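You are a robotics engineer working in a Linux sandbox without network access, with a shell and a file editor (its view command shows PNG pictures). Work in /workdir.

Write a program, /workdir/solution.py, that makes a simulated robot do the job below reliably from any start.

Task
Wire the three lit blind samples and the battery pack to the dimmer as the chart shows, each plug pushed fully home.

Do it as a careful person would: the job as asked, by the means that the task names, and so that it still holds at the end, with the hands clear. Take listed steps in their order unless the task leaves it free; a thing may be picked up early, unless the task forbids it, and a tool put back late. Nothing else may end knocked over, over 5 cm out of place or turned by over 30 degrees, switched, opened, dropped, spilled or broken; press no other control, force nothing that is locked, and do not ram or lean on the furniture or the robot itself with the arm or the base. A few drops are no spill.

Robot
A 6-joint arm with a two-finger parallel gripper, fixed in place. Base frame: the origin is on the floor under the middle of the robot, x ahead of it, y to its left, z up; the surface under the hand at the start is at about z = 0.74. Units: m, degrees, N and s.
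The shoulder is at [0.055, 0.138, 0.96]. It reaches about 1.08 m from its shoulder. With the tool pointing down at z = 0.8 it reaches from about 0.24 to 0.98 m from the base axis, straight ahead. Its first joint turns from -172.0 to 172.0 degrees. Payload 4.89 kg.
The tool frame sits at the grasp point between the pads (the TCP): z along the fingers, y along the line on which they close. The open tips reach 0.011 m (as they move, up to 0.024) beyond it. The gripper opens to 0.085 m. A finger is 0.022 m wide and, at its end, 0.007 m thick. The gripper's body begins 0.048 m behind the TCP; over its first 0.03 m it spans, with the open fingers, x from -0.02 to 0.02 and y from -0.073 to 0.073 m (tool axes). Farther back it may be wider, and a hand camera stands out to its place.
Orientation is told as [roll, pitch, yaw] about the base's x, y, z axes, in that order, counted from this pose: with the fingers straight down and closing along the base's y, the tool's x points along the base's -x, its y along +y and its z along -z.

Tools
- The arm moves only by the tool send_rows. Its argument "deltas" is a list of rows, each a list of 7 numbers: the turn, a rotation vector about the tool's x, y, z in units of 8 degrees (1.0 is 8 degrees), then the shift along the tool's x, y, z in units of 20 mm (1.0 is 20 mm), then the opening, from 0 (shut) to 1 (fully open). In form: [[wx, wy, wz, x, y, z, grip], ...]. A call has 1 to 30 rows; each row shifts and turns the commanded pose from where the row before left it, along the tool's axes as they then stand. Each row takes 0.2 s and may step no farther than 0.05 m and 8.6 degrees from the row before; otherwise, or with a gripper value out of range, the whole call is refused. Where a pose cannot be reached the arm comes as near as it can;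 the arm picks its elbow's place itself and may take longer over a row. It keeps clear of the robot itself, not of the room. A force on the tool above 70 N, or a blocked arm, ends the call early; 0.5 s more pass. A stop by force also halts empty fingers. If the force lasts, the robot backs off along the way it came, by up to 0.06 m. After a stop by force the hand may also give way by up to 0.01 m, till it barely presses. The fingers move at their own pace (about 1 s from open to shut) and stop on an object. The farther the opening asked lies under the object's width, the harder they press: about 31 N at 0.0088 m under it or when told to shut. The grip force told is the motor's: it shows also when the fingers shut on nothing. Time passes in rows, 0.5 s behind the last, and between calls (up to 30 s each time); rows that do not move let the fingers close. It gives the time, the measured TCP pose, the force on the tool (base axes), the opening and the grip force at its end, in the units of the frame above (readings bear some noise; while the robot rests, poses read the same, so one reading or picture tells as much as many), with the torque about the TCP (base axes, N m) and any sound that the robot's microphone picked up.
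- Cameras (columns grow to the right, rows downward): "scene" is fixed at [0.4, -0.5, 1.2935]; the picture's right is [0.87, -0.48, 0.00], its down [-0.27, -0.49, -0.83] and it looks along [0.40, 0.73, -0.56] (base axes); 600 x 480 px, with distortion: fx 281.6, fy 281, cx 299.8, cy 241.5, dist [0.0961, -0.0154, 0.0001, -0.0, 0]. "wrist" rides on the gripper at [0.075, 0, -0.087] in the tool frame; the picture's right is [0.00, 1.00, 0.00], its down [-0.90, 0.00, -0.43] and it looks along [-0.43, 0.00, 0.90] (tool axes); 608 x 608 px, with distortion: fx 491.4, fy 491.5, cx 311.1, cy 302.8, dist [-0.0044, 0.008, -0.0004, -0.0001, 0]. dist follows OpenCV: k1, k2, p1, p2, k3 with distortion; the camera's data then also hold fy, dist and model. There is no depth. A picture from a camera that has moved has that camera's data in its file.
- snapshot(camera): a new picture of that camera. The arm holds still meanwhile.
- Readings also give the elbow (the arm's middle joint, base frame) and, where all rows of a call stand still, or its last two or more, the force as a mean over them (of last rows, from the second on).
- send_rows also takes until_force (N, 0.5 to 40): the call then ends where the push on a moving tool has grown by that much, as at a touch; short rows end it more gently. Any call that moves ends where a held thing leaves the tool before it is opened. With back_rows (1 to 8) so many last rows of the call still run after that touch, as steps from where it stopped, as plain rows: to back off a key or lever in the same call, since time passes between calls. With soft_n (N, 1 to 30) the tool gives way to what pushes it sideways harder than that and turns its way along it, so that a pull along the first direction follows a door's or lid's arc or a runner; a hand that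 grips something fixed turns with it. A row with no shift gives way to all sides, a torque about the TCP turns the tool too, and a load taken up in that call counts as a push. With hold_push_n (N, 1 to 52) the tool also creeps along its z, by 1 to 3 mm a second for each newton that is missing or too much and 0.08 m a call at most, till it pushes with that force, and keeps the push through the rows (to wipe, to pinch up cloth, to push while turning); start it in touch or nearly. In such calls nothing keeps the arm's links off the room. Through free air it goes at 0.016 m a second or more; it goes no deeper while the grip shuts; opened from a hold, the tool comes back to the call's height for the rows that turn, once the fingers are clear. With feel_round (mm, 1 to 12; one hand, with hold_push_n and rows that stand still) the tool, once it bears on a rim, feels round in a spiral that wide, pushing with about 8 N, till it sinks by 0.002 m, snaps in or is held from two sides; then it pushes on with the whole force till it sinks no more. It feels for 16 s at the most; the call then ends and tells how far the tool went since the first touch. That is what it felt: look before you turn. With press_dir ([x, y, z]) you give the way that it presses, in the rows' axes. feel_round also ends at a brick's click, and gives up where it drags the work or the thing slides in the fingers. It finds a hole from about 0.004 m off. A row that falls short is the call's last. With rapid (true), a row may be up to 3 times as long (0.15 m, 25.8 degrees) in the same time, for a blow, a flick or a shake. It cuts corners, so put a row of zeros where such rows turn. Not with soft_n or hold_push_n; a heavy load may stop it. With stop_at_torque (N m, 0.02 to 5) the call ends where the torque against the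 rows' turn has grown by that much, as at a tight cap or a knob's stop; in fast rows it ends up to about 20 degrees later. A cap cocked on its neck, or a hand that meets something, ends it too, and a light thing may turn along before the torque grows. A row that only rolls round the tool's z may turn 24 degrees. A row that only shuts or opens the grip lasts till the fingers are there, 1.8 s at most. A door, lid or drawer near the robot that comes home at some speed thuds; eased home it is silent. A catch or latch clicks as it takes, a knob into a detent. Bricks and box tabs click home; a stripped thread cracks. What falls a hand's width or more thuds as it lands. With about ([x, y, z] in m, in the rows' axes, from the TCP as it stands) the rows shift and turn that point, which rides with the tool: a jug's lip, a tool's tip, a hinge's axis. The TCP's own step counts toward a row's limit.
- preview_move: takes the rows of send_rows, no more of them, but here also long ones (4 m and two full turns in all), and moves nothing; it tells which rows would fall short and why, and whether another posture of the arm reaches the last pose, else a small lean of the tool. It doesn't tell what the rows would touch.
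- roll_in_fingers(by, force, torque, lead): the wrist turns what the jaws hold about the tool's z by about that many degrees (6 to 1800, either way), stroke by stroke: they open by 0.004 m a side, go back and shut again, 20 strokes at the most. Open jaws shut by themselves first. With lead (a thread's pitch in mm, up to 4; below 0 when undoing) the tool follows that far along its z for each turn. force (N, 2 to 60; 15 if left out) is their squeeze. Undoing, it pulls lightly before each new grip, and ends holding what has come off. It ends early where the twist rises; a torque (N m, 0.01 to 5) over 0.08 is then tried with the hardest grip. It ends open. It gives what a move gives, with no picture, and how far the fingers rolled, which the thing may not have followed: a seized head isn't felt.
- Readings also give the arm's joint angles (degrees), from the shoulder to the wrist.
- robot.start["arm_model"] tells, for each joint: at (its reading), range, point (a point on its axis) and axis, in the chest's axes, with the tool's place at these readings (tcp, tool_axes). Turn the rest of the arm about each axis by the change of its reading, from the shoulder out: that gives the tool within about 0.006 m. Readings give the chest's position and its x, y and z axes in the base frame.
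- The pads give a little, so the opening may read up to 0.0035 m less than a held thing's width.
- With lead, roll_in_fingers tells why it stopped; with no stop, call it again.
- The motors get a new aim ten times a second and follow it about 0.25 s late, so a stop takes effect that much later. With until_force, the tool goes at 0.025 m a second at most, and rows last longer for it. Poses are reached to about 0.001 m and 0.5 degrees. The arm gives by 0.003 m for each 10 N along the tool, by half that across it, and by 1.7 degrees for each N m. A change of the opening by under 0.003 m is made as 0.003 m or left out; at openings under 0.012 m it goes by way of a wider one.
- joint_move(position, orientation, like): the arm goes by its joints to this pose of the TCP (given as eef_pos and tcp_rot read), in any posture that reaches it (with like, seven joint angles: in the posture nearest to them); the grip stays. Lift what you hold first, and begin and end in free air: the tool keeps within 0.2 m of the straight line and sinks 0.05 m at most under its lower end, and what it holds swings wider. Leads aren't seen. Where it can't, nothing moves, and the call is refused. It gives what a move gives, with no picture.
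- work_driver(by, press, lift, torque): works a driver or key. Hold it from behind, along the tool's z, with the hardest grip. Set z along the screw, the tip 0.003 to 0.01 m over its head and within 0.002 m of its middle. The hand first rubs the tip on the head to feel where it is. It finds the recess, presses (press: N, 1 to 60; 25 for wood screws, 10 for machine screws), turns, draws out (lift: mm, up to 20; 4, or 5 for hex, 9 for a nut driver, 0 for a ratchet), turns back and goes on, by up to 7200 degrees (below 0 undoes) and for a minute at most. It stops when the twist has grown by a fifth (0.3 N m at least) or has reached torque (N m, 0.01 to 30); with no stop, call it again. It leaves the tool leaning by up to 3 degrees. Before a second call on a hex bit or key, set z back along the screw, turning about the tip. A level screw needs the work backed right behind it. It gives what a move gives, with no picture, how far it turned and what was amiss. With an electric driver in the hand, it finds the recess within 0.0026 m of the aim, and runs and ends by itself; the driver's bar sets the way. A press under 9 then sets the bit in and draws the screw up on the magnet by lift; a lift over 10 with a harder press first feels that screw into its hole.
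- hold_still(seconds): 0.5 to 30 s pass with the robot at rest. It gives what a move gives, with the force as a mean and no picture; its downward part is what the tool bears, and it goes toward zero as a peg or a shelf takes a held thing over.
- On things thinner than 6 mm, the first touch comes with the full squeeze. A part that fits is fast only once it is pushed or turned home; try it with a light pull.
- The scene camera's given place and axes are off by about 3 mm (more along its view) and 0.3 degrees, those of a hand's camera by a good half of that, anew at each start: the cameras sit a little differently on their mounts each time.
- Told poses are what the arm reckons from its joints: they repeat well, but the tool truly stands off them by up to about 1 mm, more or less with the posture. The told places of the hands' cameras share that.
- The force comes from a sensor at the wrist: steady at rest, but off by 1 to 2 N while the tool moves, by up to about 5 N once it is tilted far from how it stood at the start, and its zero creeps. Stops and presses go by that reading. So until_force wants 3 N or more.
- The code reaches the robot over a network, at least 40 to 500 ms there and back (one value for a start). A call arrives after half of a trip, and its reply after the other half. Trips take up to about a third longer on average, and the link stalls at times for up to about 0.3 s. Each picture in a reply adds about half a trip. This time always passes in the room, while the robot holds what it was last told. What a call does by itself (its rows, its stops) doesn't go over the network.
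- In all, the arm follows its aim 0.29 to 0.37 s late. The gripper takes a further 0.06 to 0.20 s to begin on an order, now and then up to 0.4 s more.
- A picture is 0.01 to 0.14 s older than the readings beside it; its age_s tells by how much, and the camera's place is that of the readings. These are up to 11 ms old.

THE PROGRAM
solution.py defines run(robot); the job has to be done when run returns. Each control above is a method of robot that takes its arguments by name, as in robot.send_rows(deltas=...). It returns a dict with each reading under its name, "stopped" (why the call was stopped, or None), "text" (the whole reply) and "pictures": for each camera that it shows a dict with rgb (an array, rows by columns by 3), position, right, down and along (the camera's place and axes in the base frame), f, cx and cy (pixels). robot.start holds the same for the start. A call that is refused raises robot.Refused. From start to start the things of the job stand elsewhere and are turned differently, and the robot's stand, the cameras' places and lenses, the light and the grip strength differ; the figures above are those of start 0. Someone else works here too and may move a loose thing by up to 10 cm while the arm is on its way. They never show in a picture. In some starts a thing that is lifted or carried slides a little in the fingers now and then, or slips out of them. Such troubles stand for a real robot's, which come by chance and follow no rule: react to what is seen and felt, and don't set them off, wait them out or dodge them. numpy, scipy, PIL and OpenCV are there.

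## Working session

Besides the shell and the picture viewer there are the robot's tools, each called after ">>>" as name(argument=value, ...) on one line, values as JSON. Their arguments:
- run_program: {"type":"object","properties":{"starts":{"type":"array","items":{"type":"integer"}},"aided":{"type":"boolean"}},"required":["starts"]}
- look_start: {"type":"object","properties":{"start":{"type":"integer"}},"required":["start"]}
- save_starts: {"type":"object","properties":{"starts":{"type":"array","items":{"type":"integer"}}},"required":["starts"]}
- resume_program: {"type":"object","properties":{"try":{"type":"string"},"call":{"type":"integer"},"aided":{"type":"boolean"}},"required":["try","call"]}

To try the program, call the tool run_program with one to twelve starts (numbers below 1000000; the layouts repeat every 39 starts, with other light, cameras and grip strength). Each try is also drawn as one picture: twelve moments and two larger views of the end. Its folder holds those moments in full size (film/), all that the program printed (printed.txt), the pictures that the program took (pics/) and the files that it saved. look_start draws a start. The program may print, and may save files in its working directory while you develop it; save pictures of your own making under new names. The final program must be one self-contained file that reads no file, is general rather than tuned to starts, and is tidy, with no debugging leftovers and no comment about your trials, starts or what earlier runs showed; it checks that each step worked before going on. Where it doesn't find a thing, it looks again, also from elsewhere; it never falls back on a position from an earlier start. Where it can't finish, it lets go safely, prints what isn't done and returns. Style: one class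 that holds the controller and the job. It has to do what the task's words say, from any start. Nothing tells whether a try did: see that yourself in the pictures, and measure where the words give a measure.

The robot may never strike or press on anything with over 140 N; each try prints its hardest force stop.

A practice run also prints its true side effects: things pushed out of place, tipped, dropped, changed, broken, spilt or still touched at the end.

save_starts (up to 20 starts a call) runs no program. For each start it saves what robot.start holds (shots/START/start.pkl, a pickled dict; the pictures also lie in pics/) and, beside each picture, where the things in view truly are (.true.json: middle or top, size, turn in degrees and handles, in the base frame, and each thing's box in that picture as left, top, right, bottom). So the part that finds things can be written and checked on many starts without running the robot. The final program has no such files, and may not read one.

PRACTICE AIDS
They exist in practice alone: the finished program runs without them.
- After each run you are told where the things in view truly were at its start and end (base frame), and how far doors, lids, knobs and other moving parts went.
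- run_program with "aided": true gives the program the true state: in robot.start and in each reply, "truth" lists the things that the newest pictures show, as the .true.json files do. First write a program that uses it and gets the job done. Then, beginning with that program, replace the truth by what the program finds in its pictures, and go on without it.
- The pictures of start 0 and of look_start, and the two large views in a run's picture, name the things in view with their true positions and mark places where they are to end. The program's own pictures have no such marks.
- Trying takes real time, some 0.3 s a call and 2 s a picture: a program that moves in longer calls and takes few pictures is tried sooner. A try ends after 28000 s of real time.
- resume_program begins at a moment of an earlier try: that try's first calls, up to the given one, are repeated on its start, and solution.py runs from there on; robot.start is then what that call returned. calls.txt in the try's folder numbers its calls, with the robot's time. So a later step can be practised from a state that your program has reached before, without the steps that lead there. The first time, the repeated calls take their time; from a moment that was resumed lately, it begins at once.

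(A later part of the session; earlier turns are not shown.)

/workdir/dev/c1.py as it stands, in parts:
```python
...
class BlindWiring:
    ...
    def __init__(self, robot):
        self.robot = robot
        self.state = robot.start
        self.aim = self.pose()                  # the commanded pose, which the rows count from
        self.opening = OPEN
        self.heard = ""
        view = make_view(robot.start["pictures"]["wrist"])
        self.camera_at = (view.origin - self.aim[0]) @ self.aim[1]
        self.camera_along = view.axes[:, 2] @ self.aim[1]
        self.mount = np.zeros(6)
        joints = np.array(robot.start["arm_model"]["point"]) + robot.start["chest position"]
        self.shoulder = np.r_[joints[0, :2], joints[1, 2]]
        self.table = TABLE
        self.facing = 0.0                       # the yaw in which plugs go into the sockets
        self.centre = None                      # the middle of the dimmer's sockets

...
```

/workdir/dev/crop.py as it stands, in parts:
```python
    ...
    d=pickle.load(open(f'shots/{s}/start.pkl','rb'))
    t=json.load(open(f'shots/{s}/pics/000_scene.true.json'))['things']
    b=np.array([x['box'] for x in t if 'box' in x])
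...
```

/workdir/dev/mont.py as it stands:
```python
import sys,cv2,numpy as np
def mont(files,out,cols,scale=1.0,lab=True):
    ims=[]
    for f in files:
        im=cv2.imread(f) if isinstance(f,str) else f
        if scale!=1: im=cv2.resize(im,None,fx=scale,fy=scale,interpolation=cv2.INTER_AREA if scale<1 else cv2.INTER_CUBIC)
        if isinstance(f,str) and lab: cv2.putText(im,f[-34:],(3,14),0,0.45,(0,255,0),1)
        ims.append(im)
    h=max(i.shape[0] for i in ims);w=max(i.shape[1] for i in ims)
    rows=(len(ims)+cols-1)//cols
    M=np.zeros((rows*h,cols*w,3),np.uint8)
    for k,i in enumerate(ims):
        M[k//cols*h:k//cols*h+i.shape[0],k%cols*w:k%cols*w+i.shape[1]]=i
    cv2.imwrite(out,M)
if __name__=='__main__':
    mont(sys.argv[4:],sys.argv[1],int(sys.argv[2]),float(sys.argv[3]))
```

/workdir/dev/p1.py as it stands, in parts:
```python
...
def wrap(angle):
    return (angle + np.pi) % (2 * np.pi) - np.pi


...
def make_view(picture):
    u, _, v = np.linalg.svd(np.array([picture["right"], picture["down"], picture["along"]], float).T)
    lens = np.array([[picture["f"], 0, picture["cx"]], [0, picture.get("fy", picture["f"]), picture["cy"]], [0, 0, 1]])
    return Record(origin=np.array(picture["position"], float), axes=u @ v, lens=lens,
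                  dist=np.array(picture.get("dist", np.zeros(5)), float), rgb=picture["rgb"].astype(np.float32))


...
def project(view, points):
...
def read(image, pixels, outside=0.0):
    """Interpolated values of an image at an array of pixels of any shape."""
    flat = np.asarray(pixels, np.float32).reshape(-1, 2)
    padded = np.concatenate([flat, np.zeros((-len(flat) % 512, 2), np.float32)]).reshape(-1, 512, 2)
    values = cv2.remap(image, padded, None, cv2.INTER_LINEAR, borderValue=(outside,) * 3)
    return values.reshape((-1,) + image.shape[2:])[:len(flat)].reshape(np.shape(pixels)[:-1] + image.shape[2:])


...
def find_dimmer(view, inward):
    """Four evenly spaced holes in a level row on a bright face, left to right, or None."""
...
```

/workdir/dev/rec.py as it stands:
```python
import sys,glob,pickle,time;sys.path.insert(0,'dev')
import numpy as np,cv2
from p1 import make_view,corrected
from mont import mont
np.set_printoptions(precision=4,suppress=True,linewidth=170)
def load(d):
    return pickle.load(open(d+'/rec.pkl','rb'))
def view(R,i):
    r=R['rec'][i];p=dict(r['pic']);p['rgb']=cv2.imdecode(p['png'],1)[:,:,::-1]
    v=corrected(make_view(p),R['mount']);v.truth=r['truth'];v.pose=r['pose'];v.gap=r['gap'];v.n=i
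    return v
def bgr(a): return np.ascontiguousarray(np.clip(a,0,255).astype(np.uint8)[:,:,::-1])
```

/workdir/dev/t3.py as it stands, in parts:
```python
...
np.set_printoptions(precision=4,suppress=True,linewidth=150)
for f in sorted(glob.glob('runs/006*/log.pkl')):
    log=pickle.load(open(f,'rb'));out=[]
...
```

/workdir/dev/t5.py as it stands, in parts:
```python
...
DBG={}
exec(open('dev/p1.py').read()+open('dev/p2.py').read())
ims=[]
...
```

View /workdir/dev/a.png

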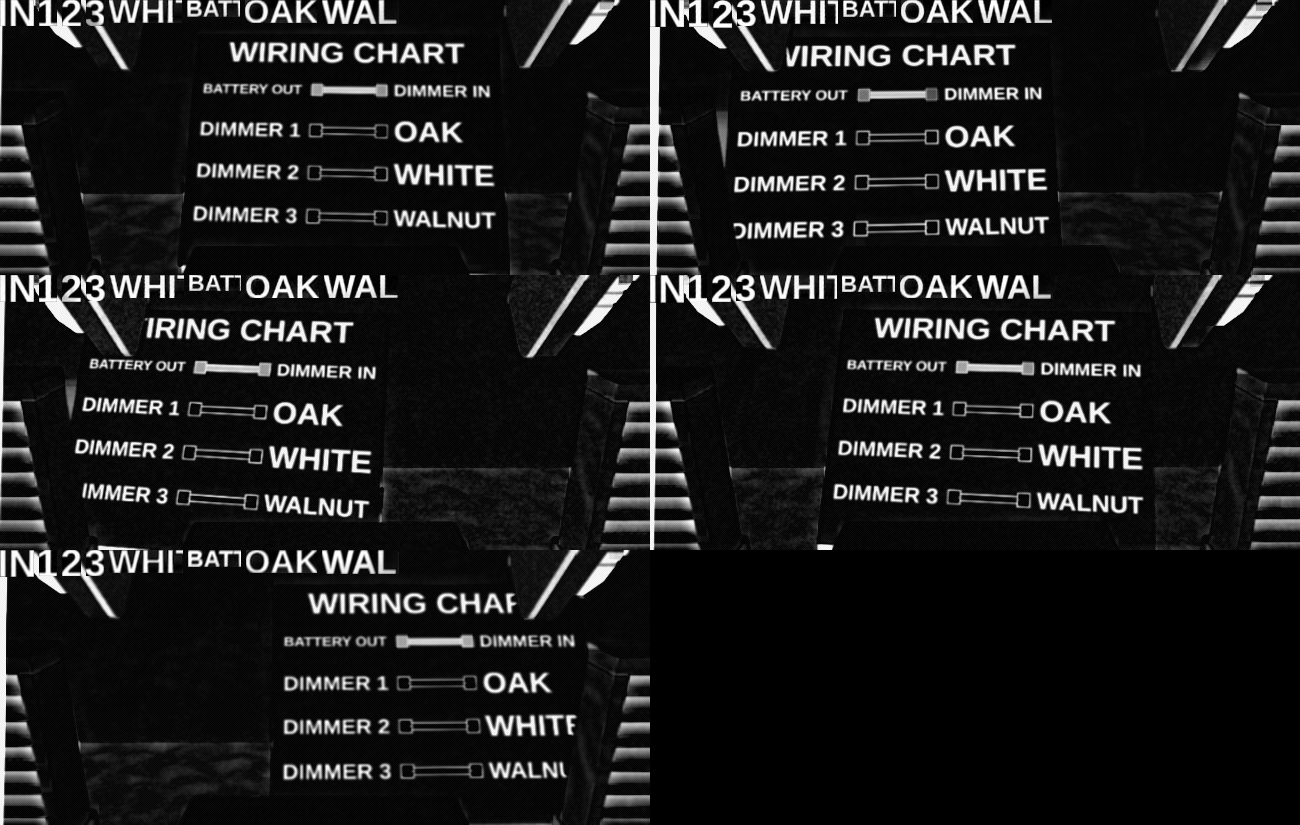

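```bash
cd /workdir; cat > dev/p3.py <<'E'

# ---------------------------------------------------------------- plugs and leads

def colour_shades(view):
    """Pictures in which white and red leads are bright, with the colour cast taken out."""
    typical = np.median(view.rgb[:len(view.rgb) // 2].reshape(-1, 3), 0) + 1
    r, g, b = np.moveaxis(view.rgb * (typical.mean() / typical).astype(np.float32), 2, 0)
    return {"white": g - 0.5 * np.abs(r - g) - 0.5 * np.abs(b - g), "red": r - g - 1.5 * np.maximum(g - b, 0), "grey": g}


def lead_masks(view, width):
    """For each colour, 0 to 1 for how surely a pixel shows a lead; width is some three plugs' in pixels."""
    shades = colour_shades(view)
    ground = cv2.medianBlur(np.clip(shades["grey"], 0, 255).astype(np.uint8), 2 * int(width / 1.5) + 1) + 8.0
    ground = np.minimum(ground, 1.3 * np.median(ground[:len(ground) // 2])).astype(np.float32)
    return {"white": np.clip((shades["white"] / ground - 1.1) / 0.5, 0, 1),
            "red": np.clip((shades["red"] / ground - 0.2) / 0.5, 0, 1)}


def foreign_areas(view, width):
    """Where the picture shows something wide that hasn't the table's colour, such as a book or the floor."""
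    rgb = cv2.medianBlur(view.rgb.astype(np.uint8), 2 * int(width / 3) + 1) + 10.0
    tint = rgb / rgb.mean(2, keepdims=True)
    other = np.abs(tint - np.median(tint[:len(tint) // 2].reshape(-1, 3), 0)).max(2) > 0.13
    other = cv2.morphologyEx(other.astype(np.uint8), cv2.MORPH_CLOSE, np.ones((int(width), int(width)), np.uint8))
    return cv2.morphologyEx(other, cv2.MORPH_OPEN, np.ones((int(0.7 * width),) * 2, np.uint8)).astype(np.float32)


def patch(along, across):
    return np.array(list(itertools.product(along, across)), float)


def find_plugs(mask, count):
    """The likeliest plugs in a map with one pixel to the millimetre, as (score, pixel, angle)."""
    rows, cols = np.nonzero(cv2.blur(mask, (7, 7)) > 0.7)
    centres = np.c_[cols, rows][(rows + cols) % 2 == 0].astype(np.float32)
    if not len(centres):
        return []
    parts = ((1.0, patch((-12, -8, -4, 0, 4, 8, 12), (-5, -2, 2, 5))),      # the body
             (0.4, patch((-16, -20, -24, -28), (0,))),                      # its sleeve and cord
             (-0.3, patch((-10, -5, 0, 5, 10), (-10, 10))),
             (-0.3, patch((19, 22, 26, 30), (-4, 0, 4))),
             (-0.2, patch((-19, -23), (-7.5, 7.5))))
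    angles = np.radians(np.arange(0, 360, 5))
    scores = np.zeros((len(angles), len(centres)))
    for score, angle in zip(scores, angles):
        turn = np.array([[np.cos(angle), np.sin(angle)], [-np.sin(angle), np.cos(angle)]])
        for weight, offsets in parts:
            score += weight * read(mask, centres[:, None] + offsets @ turn).mean(1)
    best, angle, plugs = scores.max(0), angles[scores.argmax(0)], []
    while len(plugs) < count and best.max() > 0.95:
        i = best.argmax()
        apart = (centres - centres[i]) @ [[np.cos(angle[i]), -np.sin(angle[i])], [np.sin(angle[i]), np.cos(angle[i])]]
        near = (np.abs(apart[:, 0]) < 24) & (np.abs(apart[:, 1]) < 9.5)
        alike = near & (best > best[i] - 0.03) & (np.cos(angle - angle[i]) > 0.9)
        plugs.append((best[i], centres[alike].mean(0), angle[i] + wrap(angle[alike] - angle[i]).mean()))
        best[near] = 0
    return plugs


def trace_cords(strength, start, ends):
    """Follows a cord from start along a map by a beam search. Points are complex pixels, and start and
    each of ends is a (point, angle) at which the cord leaves a plug.

    Returns for each end the (cost, path) of the best cord of the leads' length that gets there."""
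    step, turns = 4.0, np.array([-0.42, -0.28, -0.17, -0.09, -0.04, 0, 0.04, 0.09, 0.17, 0.28, 0.42])
    aside, askew = patch(np.arange(-3, 3.1, 1), np.arange(-0.4, 0.41, 0.1)).T
    points, angles = start[0] + 1j * aside * np.exp(1j * start[1]), start[1] + askew
    costs, history = 0.05 * aside ** 2 + 4 * askew ** 2, [(points, None)]
    best = [(NO_CORD, None)] * len(ends)
    for k in range(1, int((CORD_LENGTH * 1000 + 50) / step)):
        parents = np.repeat(np.arange(len(points)), len(turns))
        angles = (angles[:, None] + turns).ravel()
        points = points[parents] + step * np.exp(1j * angles)
        costs = (costs[:, None] + 14 * turns ** 2).ravel() + 1.2 * (1 - read(strength, np.c_[points.real, points.imag]))
        order = np.argsort(costs)
        cells = (np.round(points.real / 1.3) * 4096 + np.round(points.imag / 1.3)) * 4096 + np.round(angles / 0.09)
        keep = order[np.sort(np.unique(cells[order], return_index=True)[1])[:3000]]
        points, angles, costs = points[keep], angles[keep], costs[keep]
        history.append((points, parents[keep]))
        for i, (end, end_angle) in enumerate(ends):
            offset = (points - end) * np.exp(-1j * end_angle)
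            misfit = (k * step + offset.real - CORD_LENGTH * 1000) / 9
            total = (costs + 0.08 * offset.imag ** 2 + 4 * wrap(angles + np.pi - end_angle) ** 2
                     + np.minimum(misfit ** 2, 4 * np.abs(misfit)) + NO_CORD * (np.abs(offset.real) > step))
            if total.min() < best[i][0]:
                index, path = total.argmin(), []
                for layer, links in history[::-1]:
                    path.append(layer[index])
                    index = index if links is None else links[index]
                best[i] = (total.min(), np.array(path[::-1]))
    return best


def pairings(items, count):
    """All ways to choose count pairs from items."""
    if count == 0:
        yield ()
    elif len(items) >= 2 * count:
        yield from pairings(items[1:], count)
        for other in items[1:]:
            for rest in pairings([item for item in items[1:] if item != other], count - 1):
                yield ((items[0], other),) + rest

E
cat > dev/t6.py <<'E'
import sys,json;sys.path.insert(0,'dev')
from rec import *
CORD_LENGTH=0.40;NO_CORD=60
exec(open('dev/p1.py').read()+open('dev/p3.py').read())
ims=[]
for f in sorted(glob.glob('runs/006*/log.pkl')):
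    s=int(f.split('start')[1].split('/')[0])
    log=pickle.load(open(f,'rb'))
    V=[make_view(r['pictures']['wrist']) for r in log[1:]]
    c=find_dimmer(V[0],np.array([1.,0,0])).mean(0)
    T=[t for t in json.load(open(f'shots/{s}/pics/000_scene.true.json'))['things'] if 'plug' in t['name']]
    u,v=np.meshgrid(np.arange(440)/1000,np.arange(-600,600)/1000,indexing='ij')
    P=np.stack([c[0]-u,c[1]-v,u*0+0.744],-1)
    bestq=np.full(u.shape,9.);M={k:np.zeros(u.shape,np.float32) for k in ('white','red','f')};rgb=np.zeros(u.shape+(3,),np.float32)
    t=time.time()
    for w in V:
        px=project(w,P);ok=(px.min(-1)>0)&(px.max(-1)<607)&((px[...,1]<365)|(np.abs(px[...,0]-305)<150))
        q=np.where(ok,np.abs(P[...,1]-w.origin[1]),99);take=q<bestq;bestq[take]=q[take]
        m=lead_masks(w,40);m['f']=foreign_areas(w,40)
        for k in M: M[k][take]=read(m[k],px)[take]
        rgb[take]=read(w.rgb,px)[take]
    im=bgr(rgb*(1-0.5*M['f'][...,None]));out=[]
    for col,n in (('white',3),('red',1)):
        mask=M[col]*(1-M['f']);mask[:8]=0
        pl=find_plugs(mask,2*n+2)
        st=cv2.GaussianBlur(np.maximum(mask,0.6*M['red' if col=='white' else 'white']),(0,0),1.0);st=np.clip(st/0.85,0,1)
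        ends=[(complex(*p)-24*np.exp(1j*a),a+np.pi) for _,p,a in pl]
        C=[trace_cords(st,e,ends) for e in ends]
        cost=lambda i,j:min(C[i][j][0],C[j][i][0])+15*(2.6-pl[i][0]-pl[j][0])
        ps=sorted((sum(cost(*p) for p in m),m) for m in pairings(list(range(len(pl))),n))
        out.append((np.round([p[0] for p in pl],2).tolist(),[(round(cost(i,j),1),4*len(C[i][j][1])-4 if C[i][j][1] is not None else 0) for i,j in ps[0][1]],round(ps[1][0]-ps[0][0],1) if len(ps)>1 else None))
        for (i,j),cl in zip(ps[0][1],((0,255,0),(255,0,255),(255,255,0))):
            p=C[i][j][1]
            if p is not None: cv2.polylines(im,[np.c_[p.real,p.imag].round().astype(np.int32)],False,cl,1)
        for sc,p,a in pl: cv2.arrowedLine(im,tuple(p.astype(int)),tuple((p+30*np.array([np.cos(a),np.sin(a)])).astype(int)),(0,255,255),1)
    print(s,str(out).replace('np.float64',''),round(time.time()-t,1))
    cv2.putText(im,str(s),(5,430),0,1,(0,255,0),2);ims.append(im[:,80:-80])
mont(ims,'dev/a.png',2,0.75)
E
python3 dev/t6.py
```

```text
1 [([1.4, 1.4, 1.4, 1.39, 1.39, 1.39, 1.21, 1.21], [((17.8), 436), ((20.5), 440), ((20.0), 444)], (36.1)), ([1.4, 1.34], [((17.7), 432)], None)] 6.6
11 [([1.39, 1.37, 1.36, 1.34, 1.33, 1.33, 1.07, 1.04], [((24.8), 444), ((35.9), 396), ((27.7), 444)], (10.9)), ([1.38, 1.35, 0.97, 0.95], [((28.0), 444)], (35.8))] 7.5
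14 [([1.39, 1.38, 1.37, 1.34, 1.34, 1.29, 1.03, 0.98], [((13.4), 432), ((8.4), 396), ((26.5), 360)], (16.2)), ([1.39, 1.38, 0.98, 0.96], [((20.8), 444)], (42.6))] 8.0
15 [([1.39, 1.38, 1.38, 1.38, 1.35, 1.33, 1.18, 1.17], [((23.0), 444), ((23.4), 444), ((22.1), 444)], (16.8)), ([1.39, 1.36, 0.97], [((25.8), 444)], (37.7))] 7.2
19 [([1.39, 1.36, 1.35, 1.35, 1.29, 1.0, 0.98], [((31.6), 0), ((63.6), 0), ((27.3), 444)], (0.4)), ([1.37, 1.26], [((21.6), 444)], None)] 5.9
2 [([1.39, 1.39, 1.36, 1.36, 1.35, 1.3, 1.1, 1.08], [((25.7), 440), ((21.5), 444), ((17.5), 428)], (1.0)), ([1.38, 1.36], [((22.0), 444)], None)] 6.6
24 [([1.39, 1.39, 1.39, 1.39, 1.39, 1.38, 1.19, 1.19], [((22.5), 444), ((22.9), 444), ((24.4), 444)], (35.8)), ([1.36, 1.21, 1.03], [((22.0), 440)], (5.2))] 7.2
3 [([1.38, 1.37, 1.37, 1.36, 1.3, 1.25, 1.08, 1.05], [((58.8), 0), ((1.6), 404), ((45.7), 308)], (0.7)), ([1.37, 1.24, 0.96], [((22.2), 440)], (41.8))] 7.3
30 [([1.4, 1.39, 1.38, 1.38, 1.36, 1.32, 0.97, 0.97], [((22.3), 444), ((5.7), 400), ((58.5), 0)], (5.2)), ([1.4, 1.39], [((34.0), 440)], None)] 6.2
37 [([1.39, 1.38, 1.37, 1.35, 1.29, 1.28, 1.01, 0.99], [((23.8), 444), ((13.5), 380), ((58.1), 0)], (2.1)), ([1.36, 1.34, 0.97, 0.97], [((28.5), 444)], (35.5))] 7.7
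5 [([1.39, 1.38, 1.38, 1.37, 1.34, 1.22, 1.14, 1.13], [((25.6), 444), ((23.7), 444), ((24.3), 444)], (17.7)), ([1.35, 1.2], [((29.4), 444)], None)] 6.7
7 [([1.38, 1.37, 1.37, 1.37, 1.35, 1.34, 1.03, 1.0], [((57.7), 0), ((22.6), 444), ((26.6), 444)], (5.1)), ([1.4, 1.34, 0.98], [((22.4), 444)], (41.0))] 7.1
```

View /workdir/dev/a.png

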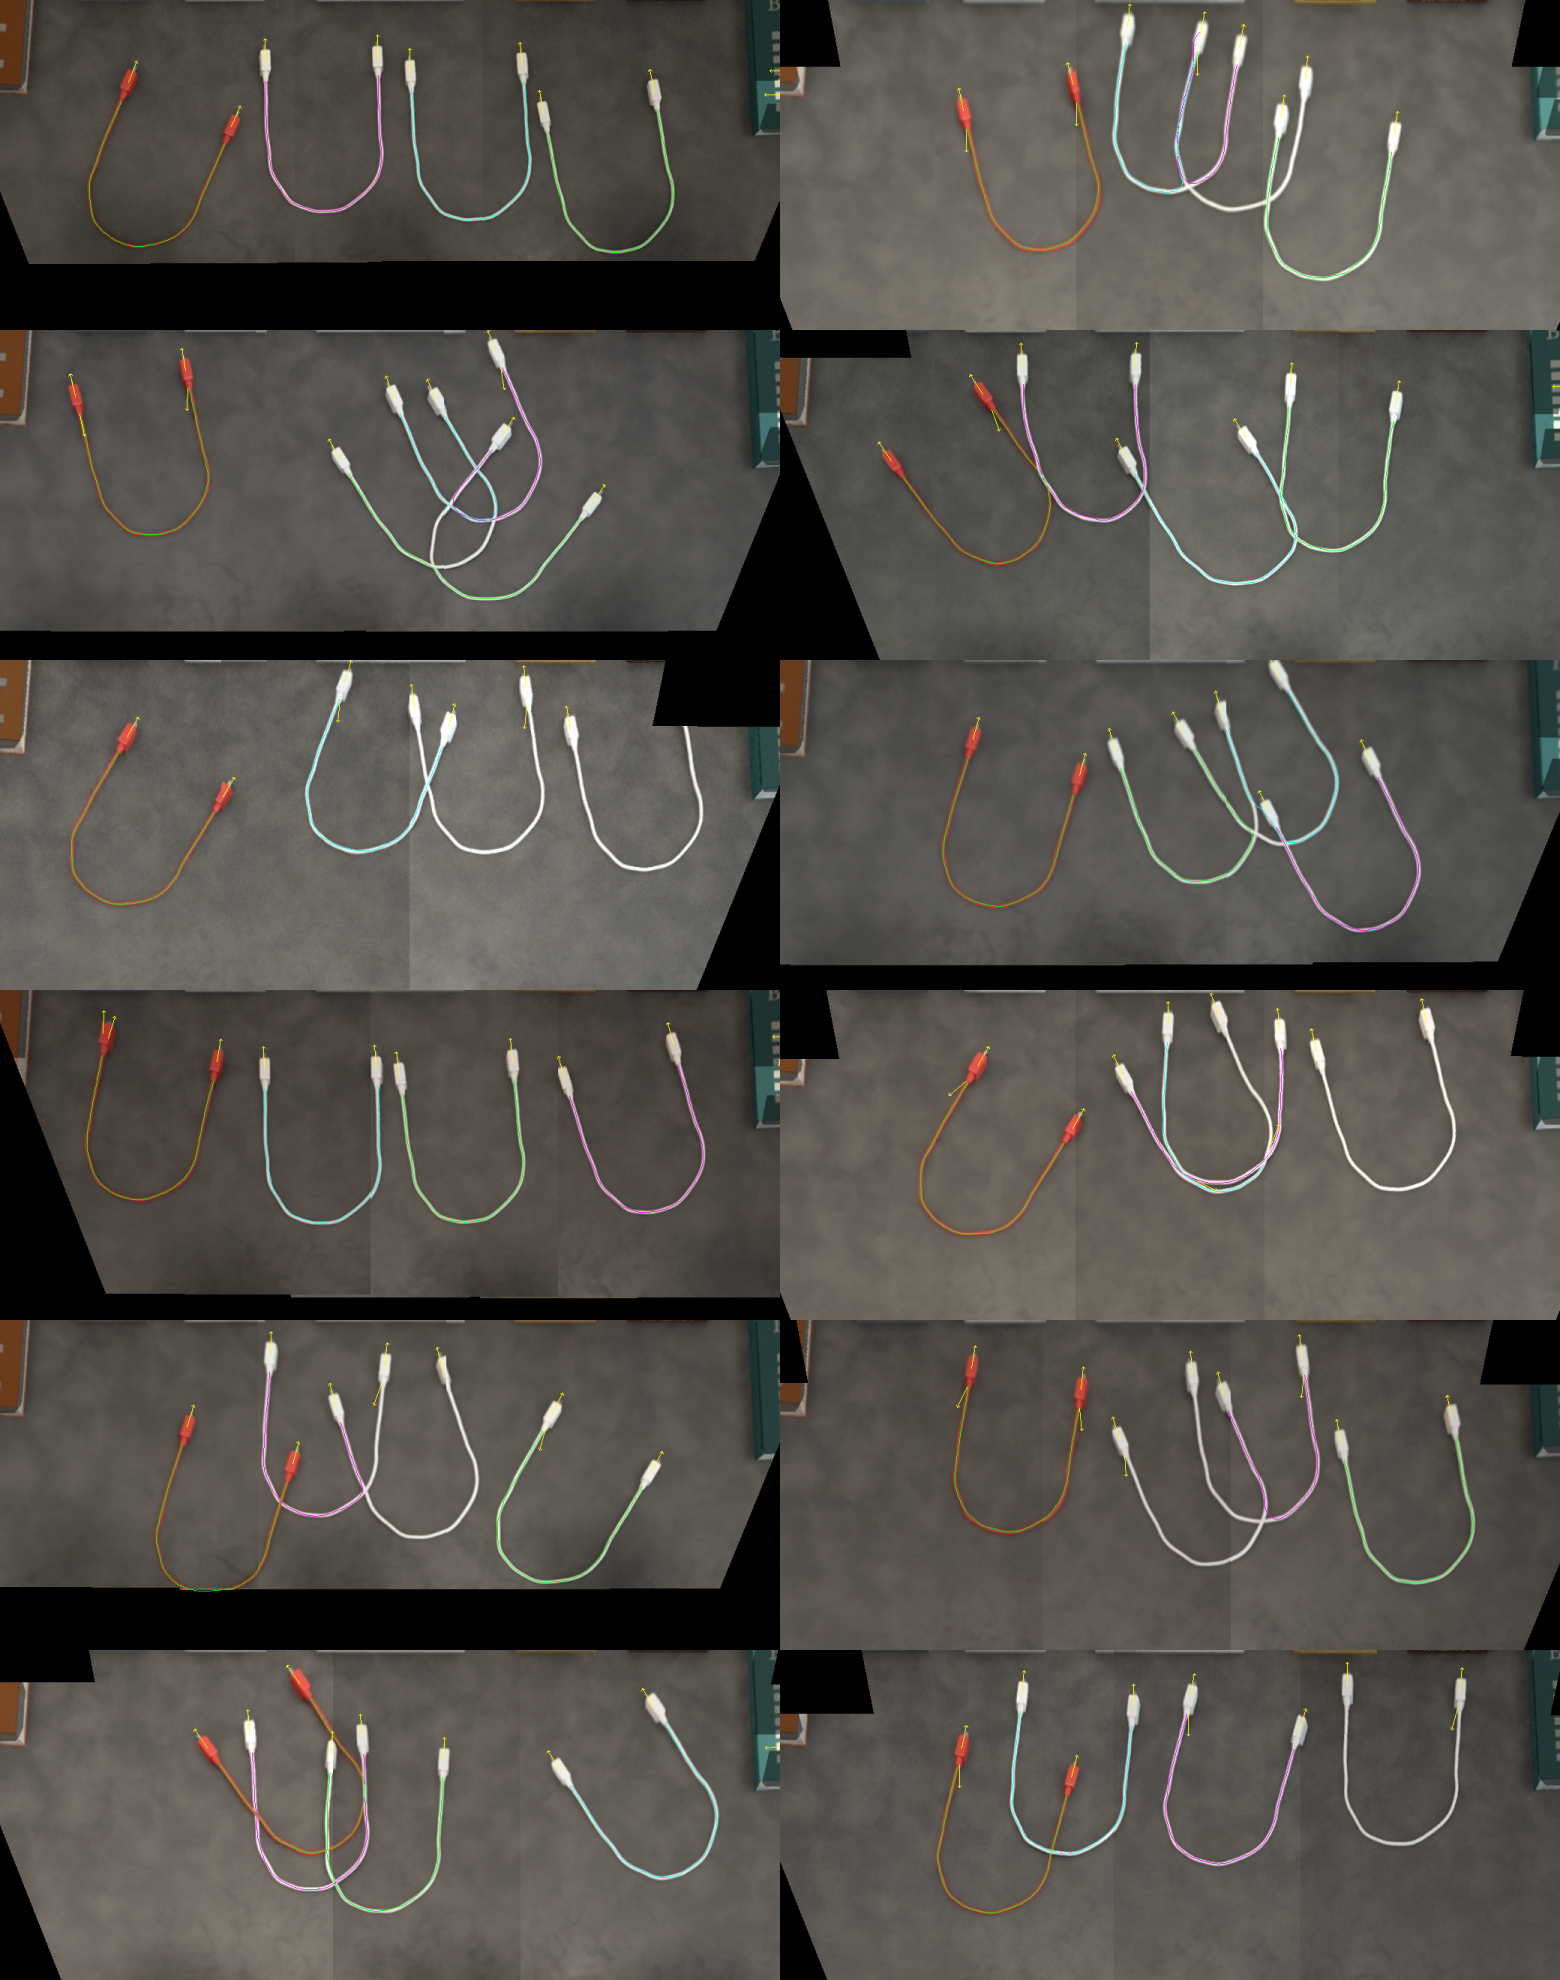

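```bash
cd /workdir; ls; ls dev runs; cat dev/p1.py
```

```text
dev
pics
runs
shots
solution.py
start0
dev:
a.png
b.png
base.py
c1.py
cam.py
crop.py
hook.py
mont.py
p1.py
p2.py
p3.py
rec.py
t1.py
t2.py
t3.py
t4.py
t5.py
t6.py

runs:
002_start1
004_start0
005_start0
006_start1
006_start11
006_start14
006_start15
006_start19
006_start2
006_start24
006_start3
006_start30
006_start37
006_start5
006_start7
007_start0
007_start15
007_start3
007_start30
007_start7
"""Wires three blind samples and a battery pack to a dimmer, as the chart behind them shows."""
import itertools
from types import SimpleNamespace as Record

import cv2
import numpy as np
from scipy import ndimage
from scipy.optimize import least_squares
from scipy.spatial.transform import Rotation

UP = np.array([0.0, 0.0, 1.0])
TABLE = 0.74                 # height of the table top; every grip feels for it anew
SOCKET_HEIGHT = 0.035        # rough height of the sockets over the table, for the first search
HOLE_RADIUS = 0.0034
OPEN = 0.085
WRIST_BACK, WRIST_LINK, WRIST_ASIDE, ARM_LENGTH = 0.242, 0.1, 0.134, 0.808


# ---------------------------------------------------------------- geometry and cameras

def unit(v):
    return v / np.linalg.norm(v, axis=-1, keepdims=True)


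def heading(yaw):
    """Level unit vector(s) of a yaw in radians."""
    return np.stack([np.cos(yaw), np.sin(yaw), np.zeros_like(yaw)], -1)


def wrap(angle):
    return (angle + np.pi) % (2 * np.pi) - np.pi


def tool_axes(yaw, lean):
    """The tool's axes with the fingers leaning from straight down towards the heading yaw."""
    return Rotation.from_euler("yz", [-lean, yaw]).as_matrix() @ np.diag([-1.0, 1.0, -1.0])


def make_view(picture):
    u, _, v = np.linalg.svd(np.array([picture["right"], picture["down"], picture["along"]], float).T)
    lens = np.array([[picture["f"], 0, picture["cx"]], [0, picture.get("fy", picture["f"]), picture["cy"]], [0, 0, 1]])
    return Record(origin=np.array(picture["position"], float), axes=u @ v, lens=lens,
                  dist=np.array(picture.get("dist", np.zeros(5)), float), rgb=picture["rgb"].astype(np.float32))


def corrected(view, mount):
    """The view with the camera shifted by mount[:3] and turned by mount[3:] in its own axes."""
    return Record(**{**vars(view), "origin": view.origin + view.axes @ mount[:3],
                     "axes": view.axes @ Rotation.from_rotvec(mount[3:]).as_matrix()})


def project(view, points):
    local = (points - view.origin) @ view.axes
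    depth = np.maximum(local[..., 2], 1e-3)
    x, y = np.clip(local[..., 0] / depth, -1.5, 1.5), np.clip(local[..., 1] / depth, -1.5, 1.5)
    k1, k2, p1, p2, k3 = view.dist
    r = x * x + y * y
    gain = 1 + r * (k1 + r * (k2 + r * k3))
    u = x * gain + 2 * p1 * x * y + p2 * (r + 2 * x * x)
    v = y * gain + p1 * (r + 2 * y * y) + 2 * p2 * x * y
    return np.stack([u * view.lens[0, 0] + view.lens[0, 2], v * view.lens[1, 1] + view.lens[1, 2]], -1)


def cast(view, pixels, point, normal):
    """Where the rays of pixels meet the plane through point."""
    flat = cv2.undistortPoints(np.array(pixels, float).reshape(-1, 1, 2), view.lens, view.dist).reshape(-1, 2)
    rays = (np.c_[flat, np.ones(len(flat))] @ view.axes.T).reshape(np.shape(pixels)[:-1] + (3,))
    return view.origin + rays * ((point - view.origin) @ normal / (rays @ normal))[..., None]


def read(image, pixels, outside=0.0):
    """Interpolated values of an image at an array of pixels of any shape."""
    flat = np.asarray(pixels, np.float32).reshape(-1, 2)
    padded = np.concatenate([flat, np.zeros((-len(flat) % 512, 2), np.float32)]).reshape(-1, 512, 2)
    values = cv2.remap(image, padded, None, cv2.INTER_LINEAR, borderValue=(outside,) * 3)
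    return values.reshape((-1,) + image.shape[2:])[:len(flat)].reshape(np.shape(pixels)[:-1] + image.shape[2:])


def face_grid(centre, inward, across, high, step):
    """Points on an upright face, laid out as its reader sees it; across and high are (from, to)."""
    right, up = np.meshgrid(np.arange(*across, step), np.arange(*high, step)[::-1])
    return centre + right[..., None] * np.cross(inward, UP) + up[..., None] * UP


def peaks(score, spacing, least):
    rows, cols = np.nonzero((score >= ndimage.maximum_filter(score, spacing)) & (score > least))
    order = np.argsort(-score[rows, cols])
    return rows[order], cols[order]


# ---------------------------------------------------------------- sockets

def dark_spots(view, points, inward):
    """How much darker each point of an upright face is than a ring round it, and the ring's shade."""
    grey = cv2.GaussianBlur(view.rgb.mean(2), (0, 0), 0.6)
    centre = project(view, points)
    right = project(view, points + 0.007 * np.cross(inward, UP)) - centre
    up = project(view, points + 0.007 * UP) - centre
    ring = np.array([read(grey, centre + np.cos(a) * right + np.sin(a) * up) for a in np.arange(12) * np.pi / 6])
    return (ring.min(0) - read(grey, centre)) / (ring.mean(0) + 5), ring.mean(0)


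def find_dimmer(view, inward):
    """Four evenly spaced holes in a level row on a bright face, left to right, or None."""
    pixels = np.stack(np.meshgrid(np.arange(view.rgb.shape[1]), np.arange(view.rgb.shape[0])), -1)
    points = cast(view, pixels, (TABLE + SOCKET_HEIGHT) * UP, UP)
    score, shade = dark_spots(view, points, inward)
    score[(shade < 1.15 * np.median(view.rgb.mean(2))) | ((points - view.origin) @ inward < 0.05)] = 0
    rows, cols = (index[:60] for index in peaks(score, 5, 0.07))
    spots, best = points[rows, cols], (0.0, None)
    for left, right in itertools.permutations(spots, 2):
        span = np.linalg.norm(right - left)
        if 0.1 < span < 0.18 and (right - left) @ np.cross(inward, UP) > 0.7 * span:
            apart = np.linalg.norm(np.linspace(left, right, 4)[:, None] - spots, axis=2)
            found = apart.argmin(1)
            merit = score[rows[found], cols[found]].sum()
            if apart.min(1).max() < 0.003 and merit > best[0]:
                between = np.linspace(left, right, 16)[np.isin(np.arange(16) % 5, (2, 3))]
                if read(view.rgb, project(view, between)).mean(1).min() > 0.8 * shade[rows[found], cols[found]].min():
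                    best = (merit, spots[found])
    return best[1]


def hole_scores(view, points, inward):
    """For points of an upright face: how strong a pattern of rings of a hole's size lies round each, less
    all that isn't round. A hole may look lighter than its face as well as darker."""
    around = np.arange(20) * np.pi / 10
    spokes = np.cos(around)[:, None] * np.cross(inward, UP) + np.sin(around)[:, None] * UP
    offsets = np.arange(0.4, 1.9, 0.125)[:, None, None] * HOLE_RADIUS * spokes
    shades = read(np.log(view.rgb.mean(2) + 15), project(view, points[..., None, None, :] + offsets), np.nan)
    return np.nan_to_num(shades.mean(-1).var(-1) - 2 * shades.var(-1).mean(-1), nan=-1.0)


def find_hole(view, guess, inward, reach):
    """The pixel of the middle of the hole that lies within reach of guess, or None."""
    for step, half in ((0.0005, reach), (0.0001, 0.0006)):
        points = face_grid(guess, inward, (-half, half + step / 2), (-half, half + step / 2), step).reshape(-1, 3)
        scores = hole_scores(view, points, inward)
        guess = points[scores.argmax()]
    return project(view, guess) if scores.max() > 0.002 else None


def triangulate(sightings, guess):
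    """The point that fits a list of (view, pixel) best, and its worst miss in pixels."""
    fit = least_squares(lambda p: np.concatenate([project(v, p) - px for v, px in sightings]), guess, x_scale=1e-3)
    return fit.x, np.abs(fit.fun).max()


def fit_mount(sightings, guesses):
    """The error of the camera's mount and the points, from a list of (view, point's index, pixel)."""
    def misses(x):
        points = x[6:].reshape(-1, 3)
        seen = [(project(corrected(view, x[:6]), points[i]) - pixel) / 0.5 for view, i, pixel in sightings]
        return np.concatenate(seen + [x[:3] / 0.002, x[3:6] / 0.004])
    fit = least_squares(misses, np.r_[np.zeros(6), np.ravel(guesses)], loss="soft_l1", f_scale=2.0, x_scale=1e-3)
    return fit.x[:6], fit.x[6:].reshape(-1, 3), 0.5 * np.median(np.abs(fit.fun[:-6]))
```

```bash
cd /workdir; cat dev/c1.py; cat dev/hook.py; cat dev/rec.py
```

```text
# ---------------------------------------------------------------- the controller and the job

class BlindWiring:
    """Finds the sockets, reads the chart and plugs the leads in, one plug at a time."""

    def __init__(self, robot):
        self.robot = robot
        self.state = robot.start
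        self.aim = self.pose()                  # the commanded pose, which the rows count from
        self.opening = OPEN
        self.heard = ""
        view = make_view(robot.start["pictures"]["wrist"])
        self.camera_at = (view.origin - self.aim[0]) @ self.aim[1]
        self.camera_along = view.axes[:, 2] @ self.aim[1]
        self.mount = np.zeros(6)
        joints = np.array(robot.start["arm_model"]["point"]) + robot.start["chest position"]
        self.shoulder = np.r_[joints[0, :2], joints[1, 2]]
        self.table = TABLE
        self.facing = 0.0                       # the yaw in which plugs go into the sockets
        self.centre = None                      # the middle of the dimmer's sockets

    @property
    def inward(self):
        return heading(self.facing)

    @property
    def right(self):
        return np.cross(self.inward, UP)

    # ---- moving

    def pose(self):
        turn = Rotation.from_euler("xyz", self.state["tcp_rot"], degrees=True).as_matrix()
        return np.array(self.state["eef_pos"], float), turn @ tool_axes(0.0, 0.0)

    def force(self):
        return np.array(self.state["wrist_force"], float)

    def reachable(self, place, axes):
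        """Whether the arm gets to this pose with its elbow still bent."""
        wrist = place - WRIST_BACK * axes[:, 2] - self.shoulder
        radius = np.hypot(*wrist[:2])
        if radius < 0.28:
            return False
        side = heading(np.arctan2(wrist[1], wrist[0]) - np.arcsin(WRIST_ASIDE / radius) + np.pi / 2)
        forearm_end = wrist - WRIST_ASIDE * side - WRIST_LINK * unit(np.cross(axes[:, 2], side))
        return np.linalg.norm(forearm_end) < ARM_LENGTH

    def send(self, rows, **options):
        self.state = self.robot.send_rows(deltas=np.array(rows, float).tolist(), **options)
        self.heard += " ".join(line for line in self.state["text"].splitlines() if line.startswith("heard"))
        return not self.state["stopped"]

    def move(self, place, axes=None, step=0.045, settle=1, free=True, **options):
        """Goes in a straight line. True unless the move was stopped or, in free air, fell short."""
        start, start_axes = self.aim
        axes = start_axes if axes is None else axes
        shift, turn = place - start, Rotation.from_matrix(start_axes.T @ axes).as_rotvec()
        count = int(np.ceil(max(np.linalg.norm(shift) / step, np.degrees(np.linalg.norm(turn)) / 8, 1e-6)))
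        grip = self.opening / OPEN
        rows = [[*np.degrees(turn) / count / 8,
                 *shift @ start_axes @ Rotation.from_rotvec(turn * k / count).as_matrix() / count / 0.02, grip]
                for k in range(count)] + [[0] * 6 + [grip]] * settle
        whole = all(self.send(rows[k:k + 30], **options) for k in range(0, len(rows), 30))
        reached, reached_axes = self.pose()
        if not whole or (free and np.linalg.norm(reached - place) > 0.004):
            self.aim = (reached, reached_axes)
            return False
        if free:
            slip = Rotation.from_matrix(axes.T @ reached_axes).as_rotvec()
            place, axes = place + 0.3 * (reached - place), axes @ Rotation.from_rotvec(0.3 * slip).as_matrix()
        self.aim = (place, axes)
        return True

    def set_fingers(self, opening):
        self.opening = opening
        self.send([[0] * 6 + [opening / OPEN]])

    # ---- looking

    def look(self):
        return corrected(make_view(self.robot.snapshot(camera="wrist")["pictures"]["wrist"]), self.mount)

    def look_at(self, target, distance, lean, yaw=0.0):
        """A picture with target in its middle; the hand leans farther where the arm is too short for it."""
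        for more in range(0, 50, 5):
            axes = tool_axes(self.facing + np.radians(yaw), np.radians(lean + more))
            place = target - axes @ (self.camera_at + distance * self.camera_along)
            if self.reachable(place, axes):
                self.move(place, axes)
                break
        return self.look()

    # ---- the devices and the chart

    def locate_dimmer(self):
        """Finds the dimmer's sockets, and from several sights of them how the camera sits on the hand."""
        self.move(np.r_[self.aim[0][:2], max(self.aim[0][2], TABLE + 0.36)])
        for ahead, aside in ((0.42, 0.15), (0.42, 0.0), (0.42, 0.3), (0.55, 0.15), (0.45, -0.15), (0.42, 0.45),
                             (0.55, -0.05), (0.55, 0.3), (0.42, -0.3)):
            self.move(np.array([ahead, aside, TABLE + 0.38]), tool_axes(0.0, np.radians(15)))
            holes = find_dimmer(self.look(), self.inward)
            if holes is not None:
                holes = find_dimmer(self.look_at(holes.mean(0), 0.36, 25), self.inward)
            if holes is None:
                continue
            sightings = []
            for distance, lean, yaw in ((0.3, 25, 0), (0.22, 10, 0), (0.23, 15, 35), (0.2, 45, 30), (0.3, 50, 0),
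                                        (0.2, 45, -30), (0.23, 15, -35), (0.17, 20, 0)):
                view = self.look_at(holes.mean(0), distance, lean, yaw)
                pixels = [find_hole(view, hole, self.inward, 0.008) for hole in holes]
                sightings += [(view, i, pixel) for i, pixel in enumerate(pixels) if pixel is not None]
            if np.bincount([i for _, i, _ in sightings], minlength=4).min() < 4:
                continue
            mount, holes, miss = fit_mount(sightings, holes)
            if miss < 1.0:
                self.mount, self.centre = mount, holes.mean(0)
                self.facing = np.arctan2(holes[3, 0] - holes[0, 0], holes[0, 1] - holes[3, 1])
                return list(holes), self.look()
        raise RuntimeError("the dimmer wasn't found")

    def measure_socket(self, guess):
        """A socket's place from close sights of it, and the last of those views; None if there is none."""
        sightings = []
        for aside, distance, lean in ((-0.04, 0.17, 20), (0.04, 0.17, 20), (0.0, 0.2, 35), (0.03, 0.22, 12)):
            view = self.look_at(guess + aside * self.right, distance, lean)
            pixel = find_hole(view, guess, self.inward, 0.01)
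            if pixel is not None:
                sightings.append((view, pixel))
                if len(sightings) > 1:
                    place, miss = triangulate(sightings, guess)
                    if miss < 2.0 and np.linalg.norm(place - guess) < 0.02:
                        return place, view
        return None

    def locate_devices(self):
        """The single sockets of the four other devices in the dimmer's row, each with a view of it."""
        found = []
        for aside, distance, lean in ((-0.3, 0.36, 25), (0.3, 0.36, 25), (0.38, 0.27, 35), (0.2, 0.27, 35),
                                      (-0.2, 0.27, 35), (-0.38, 0.27, 35), (-0.52, 0.36, 25), (0.52, 0.36, 25)):
            view = self.look_at(self.centre + aside * self.right, distance, lean)
            strip = face_grid(self.centre, self.inward, (aside - 0.19, aside + 0.19), (-0.007, 0.007), 0.001)
            for guess in strip[peaks(hole_scores(view, strip, self.inward), 21, 0.001)][:4]:
                known = [self.centre] + [place for place, _ in found]
                if (np.linalg.norm(known - guess, axis=1) > [0.1] + [0.04] * len(found)).all():
                    found += filter(None, [self.measure_socket(guess)])
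                if len(found) == 4:
                    return found
        raise RuntimeError("only %d of the four other devices were found" % len(found))


# ==== DEV
import pickle,sys,time as _t
class Dev(BlindWiring):
    def __init__(s,robot):
        s.rec=[]; s.out=open('log.txt','w'); s.n=0
        super().__init__(robot)
    def say(s,*a):
        print('%.1f'%s.state['clock'],*a,file=s.out,flush=True)
    def send(s,rows,**o):
        r=super().send(rows,**o); st=s.state
        s.say('send',sys._getframe(1).f_code.co_name if sys._getframe(1).f_code.co_name!='<genexpr>' else sys._getframe(3).f_code.co_name,len(rows),o or '',st['eef_pos'],st['tcp_rot'],'F',st['wrist_force'],'gap',st['finger_gap'],st['gripper_force'],(st['stopped'] or '')[:70],[l for l in st['text'].splitlines() if l.startswith('heard')] or '')
        return r
    def look(s):
        r=s.robot.snapshot(camera='wrist'); p=r['pictures']['wrist']
        f=sys._getframe(1); names=[]
        while f and len(names)<4: names.append(f.f_code.co_name); f=f.f_back
        q={k:v for k,v in p.items() if k!='rgb'}; q['png']=cv2.imencode('.png',p['rgb'][:,:,::-1])[1]
        s.rec.append(dict(pic=q,by=names,mount=s.mount.copy(),truth=r.get('truth'),pose=s.pose(),gap=s.state['finger_gap'],clock=s.state['clock']))
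        s.say('look',len(s.rec)-1,names[:2])
        v=corrected(make_view(p),s.mount); v.n=len(s.rec)-1
        return v
    def dump(s,**k):
        pickle.dump(dict(rec=s.rec,centre=s.centre,facing=s.facing,mount=s.mount,table=s.table,**k),open('rec.pkl','wb'))
import sys,glob,pickle,time;sys.path.insert(0,'dev')
import numpy as np,cv2
from p1 import make_view,corrected
from mont import mont
np.set_printoptions(precision=4,suppress=True,linewidth=170)
def load(d):
    return pickle.load(open(d+'/rec.pkl','rb'))
def view(R,i):
    r=R['rec'][i];p=dict(r['pic']);p['rgb']=cv2.imdecode(p['png'],1)[:,:,::-1]
    v=corrected(make_view(p),R['mount']);v.truth=r['truth'];v.pose=r['pose'];v.gap=r['gap'];v.n=i
    return v
def bgr(a): return np.ascontiguousarray(np.clip(a,0,255).astype(np.uint8)[:,:,::-1])
```

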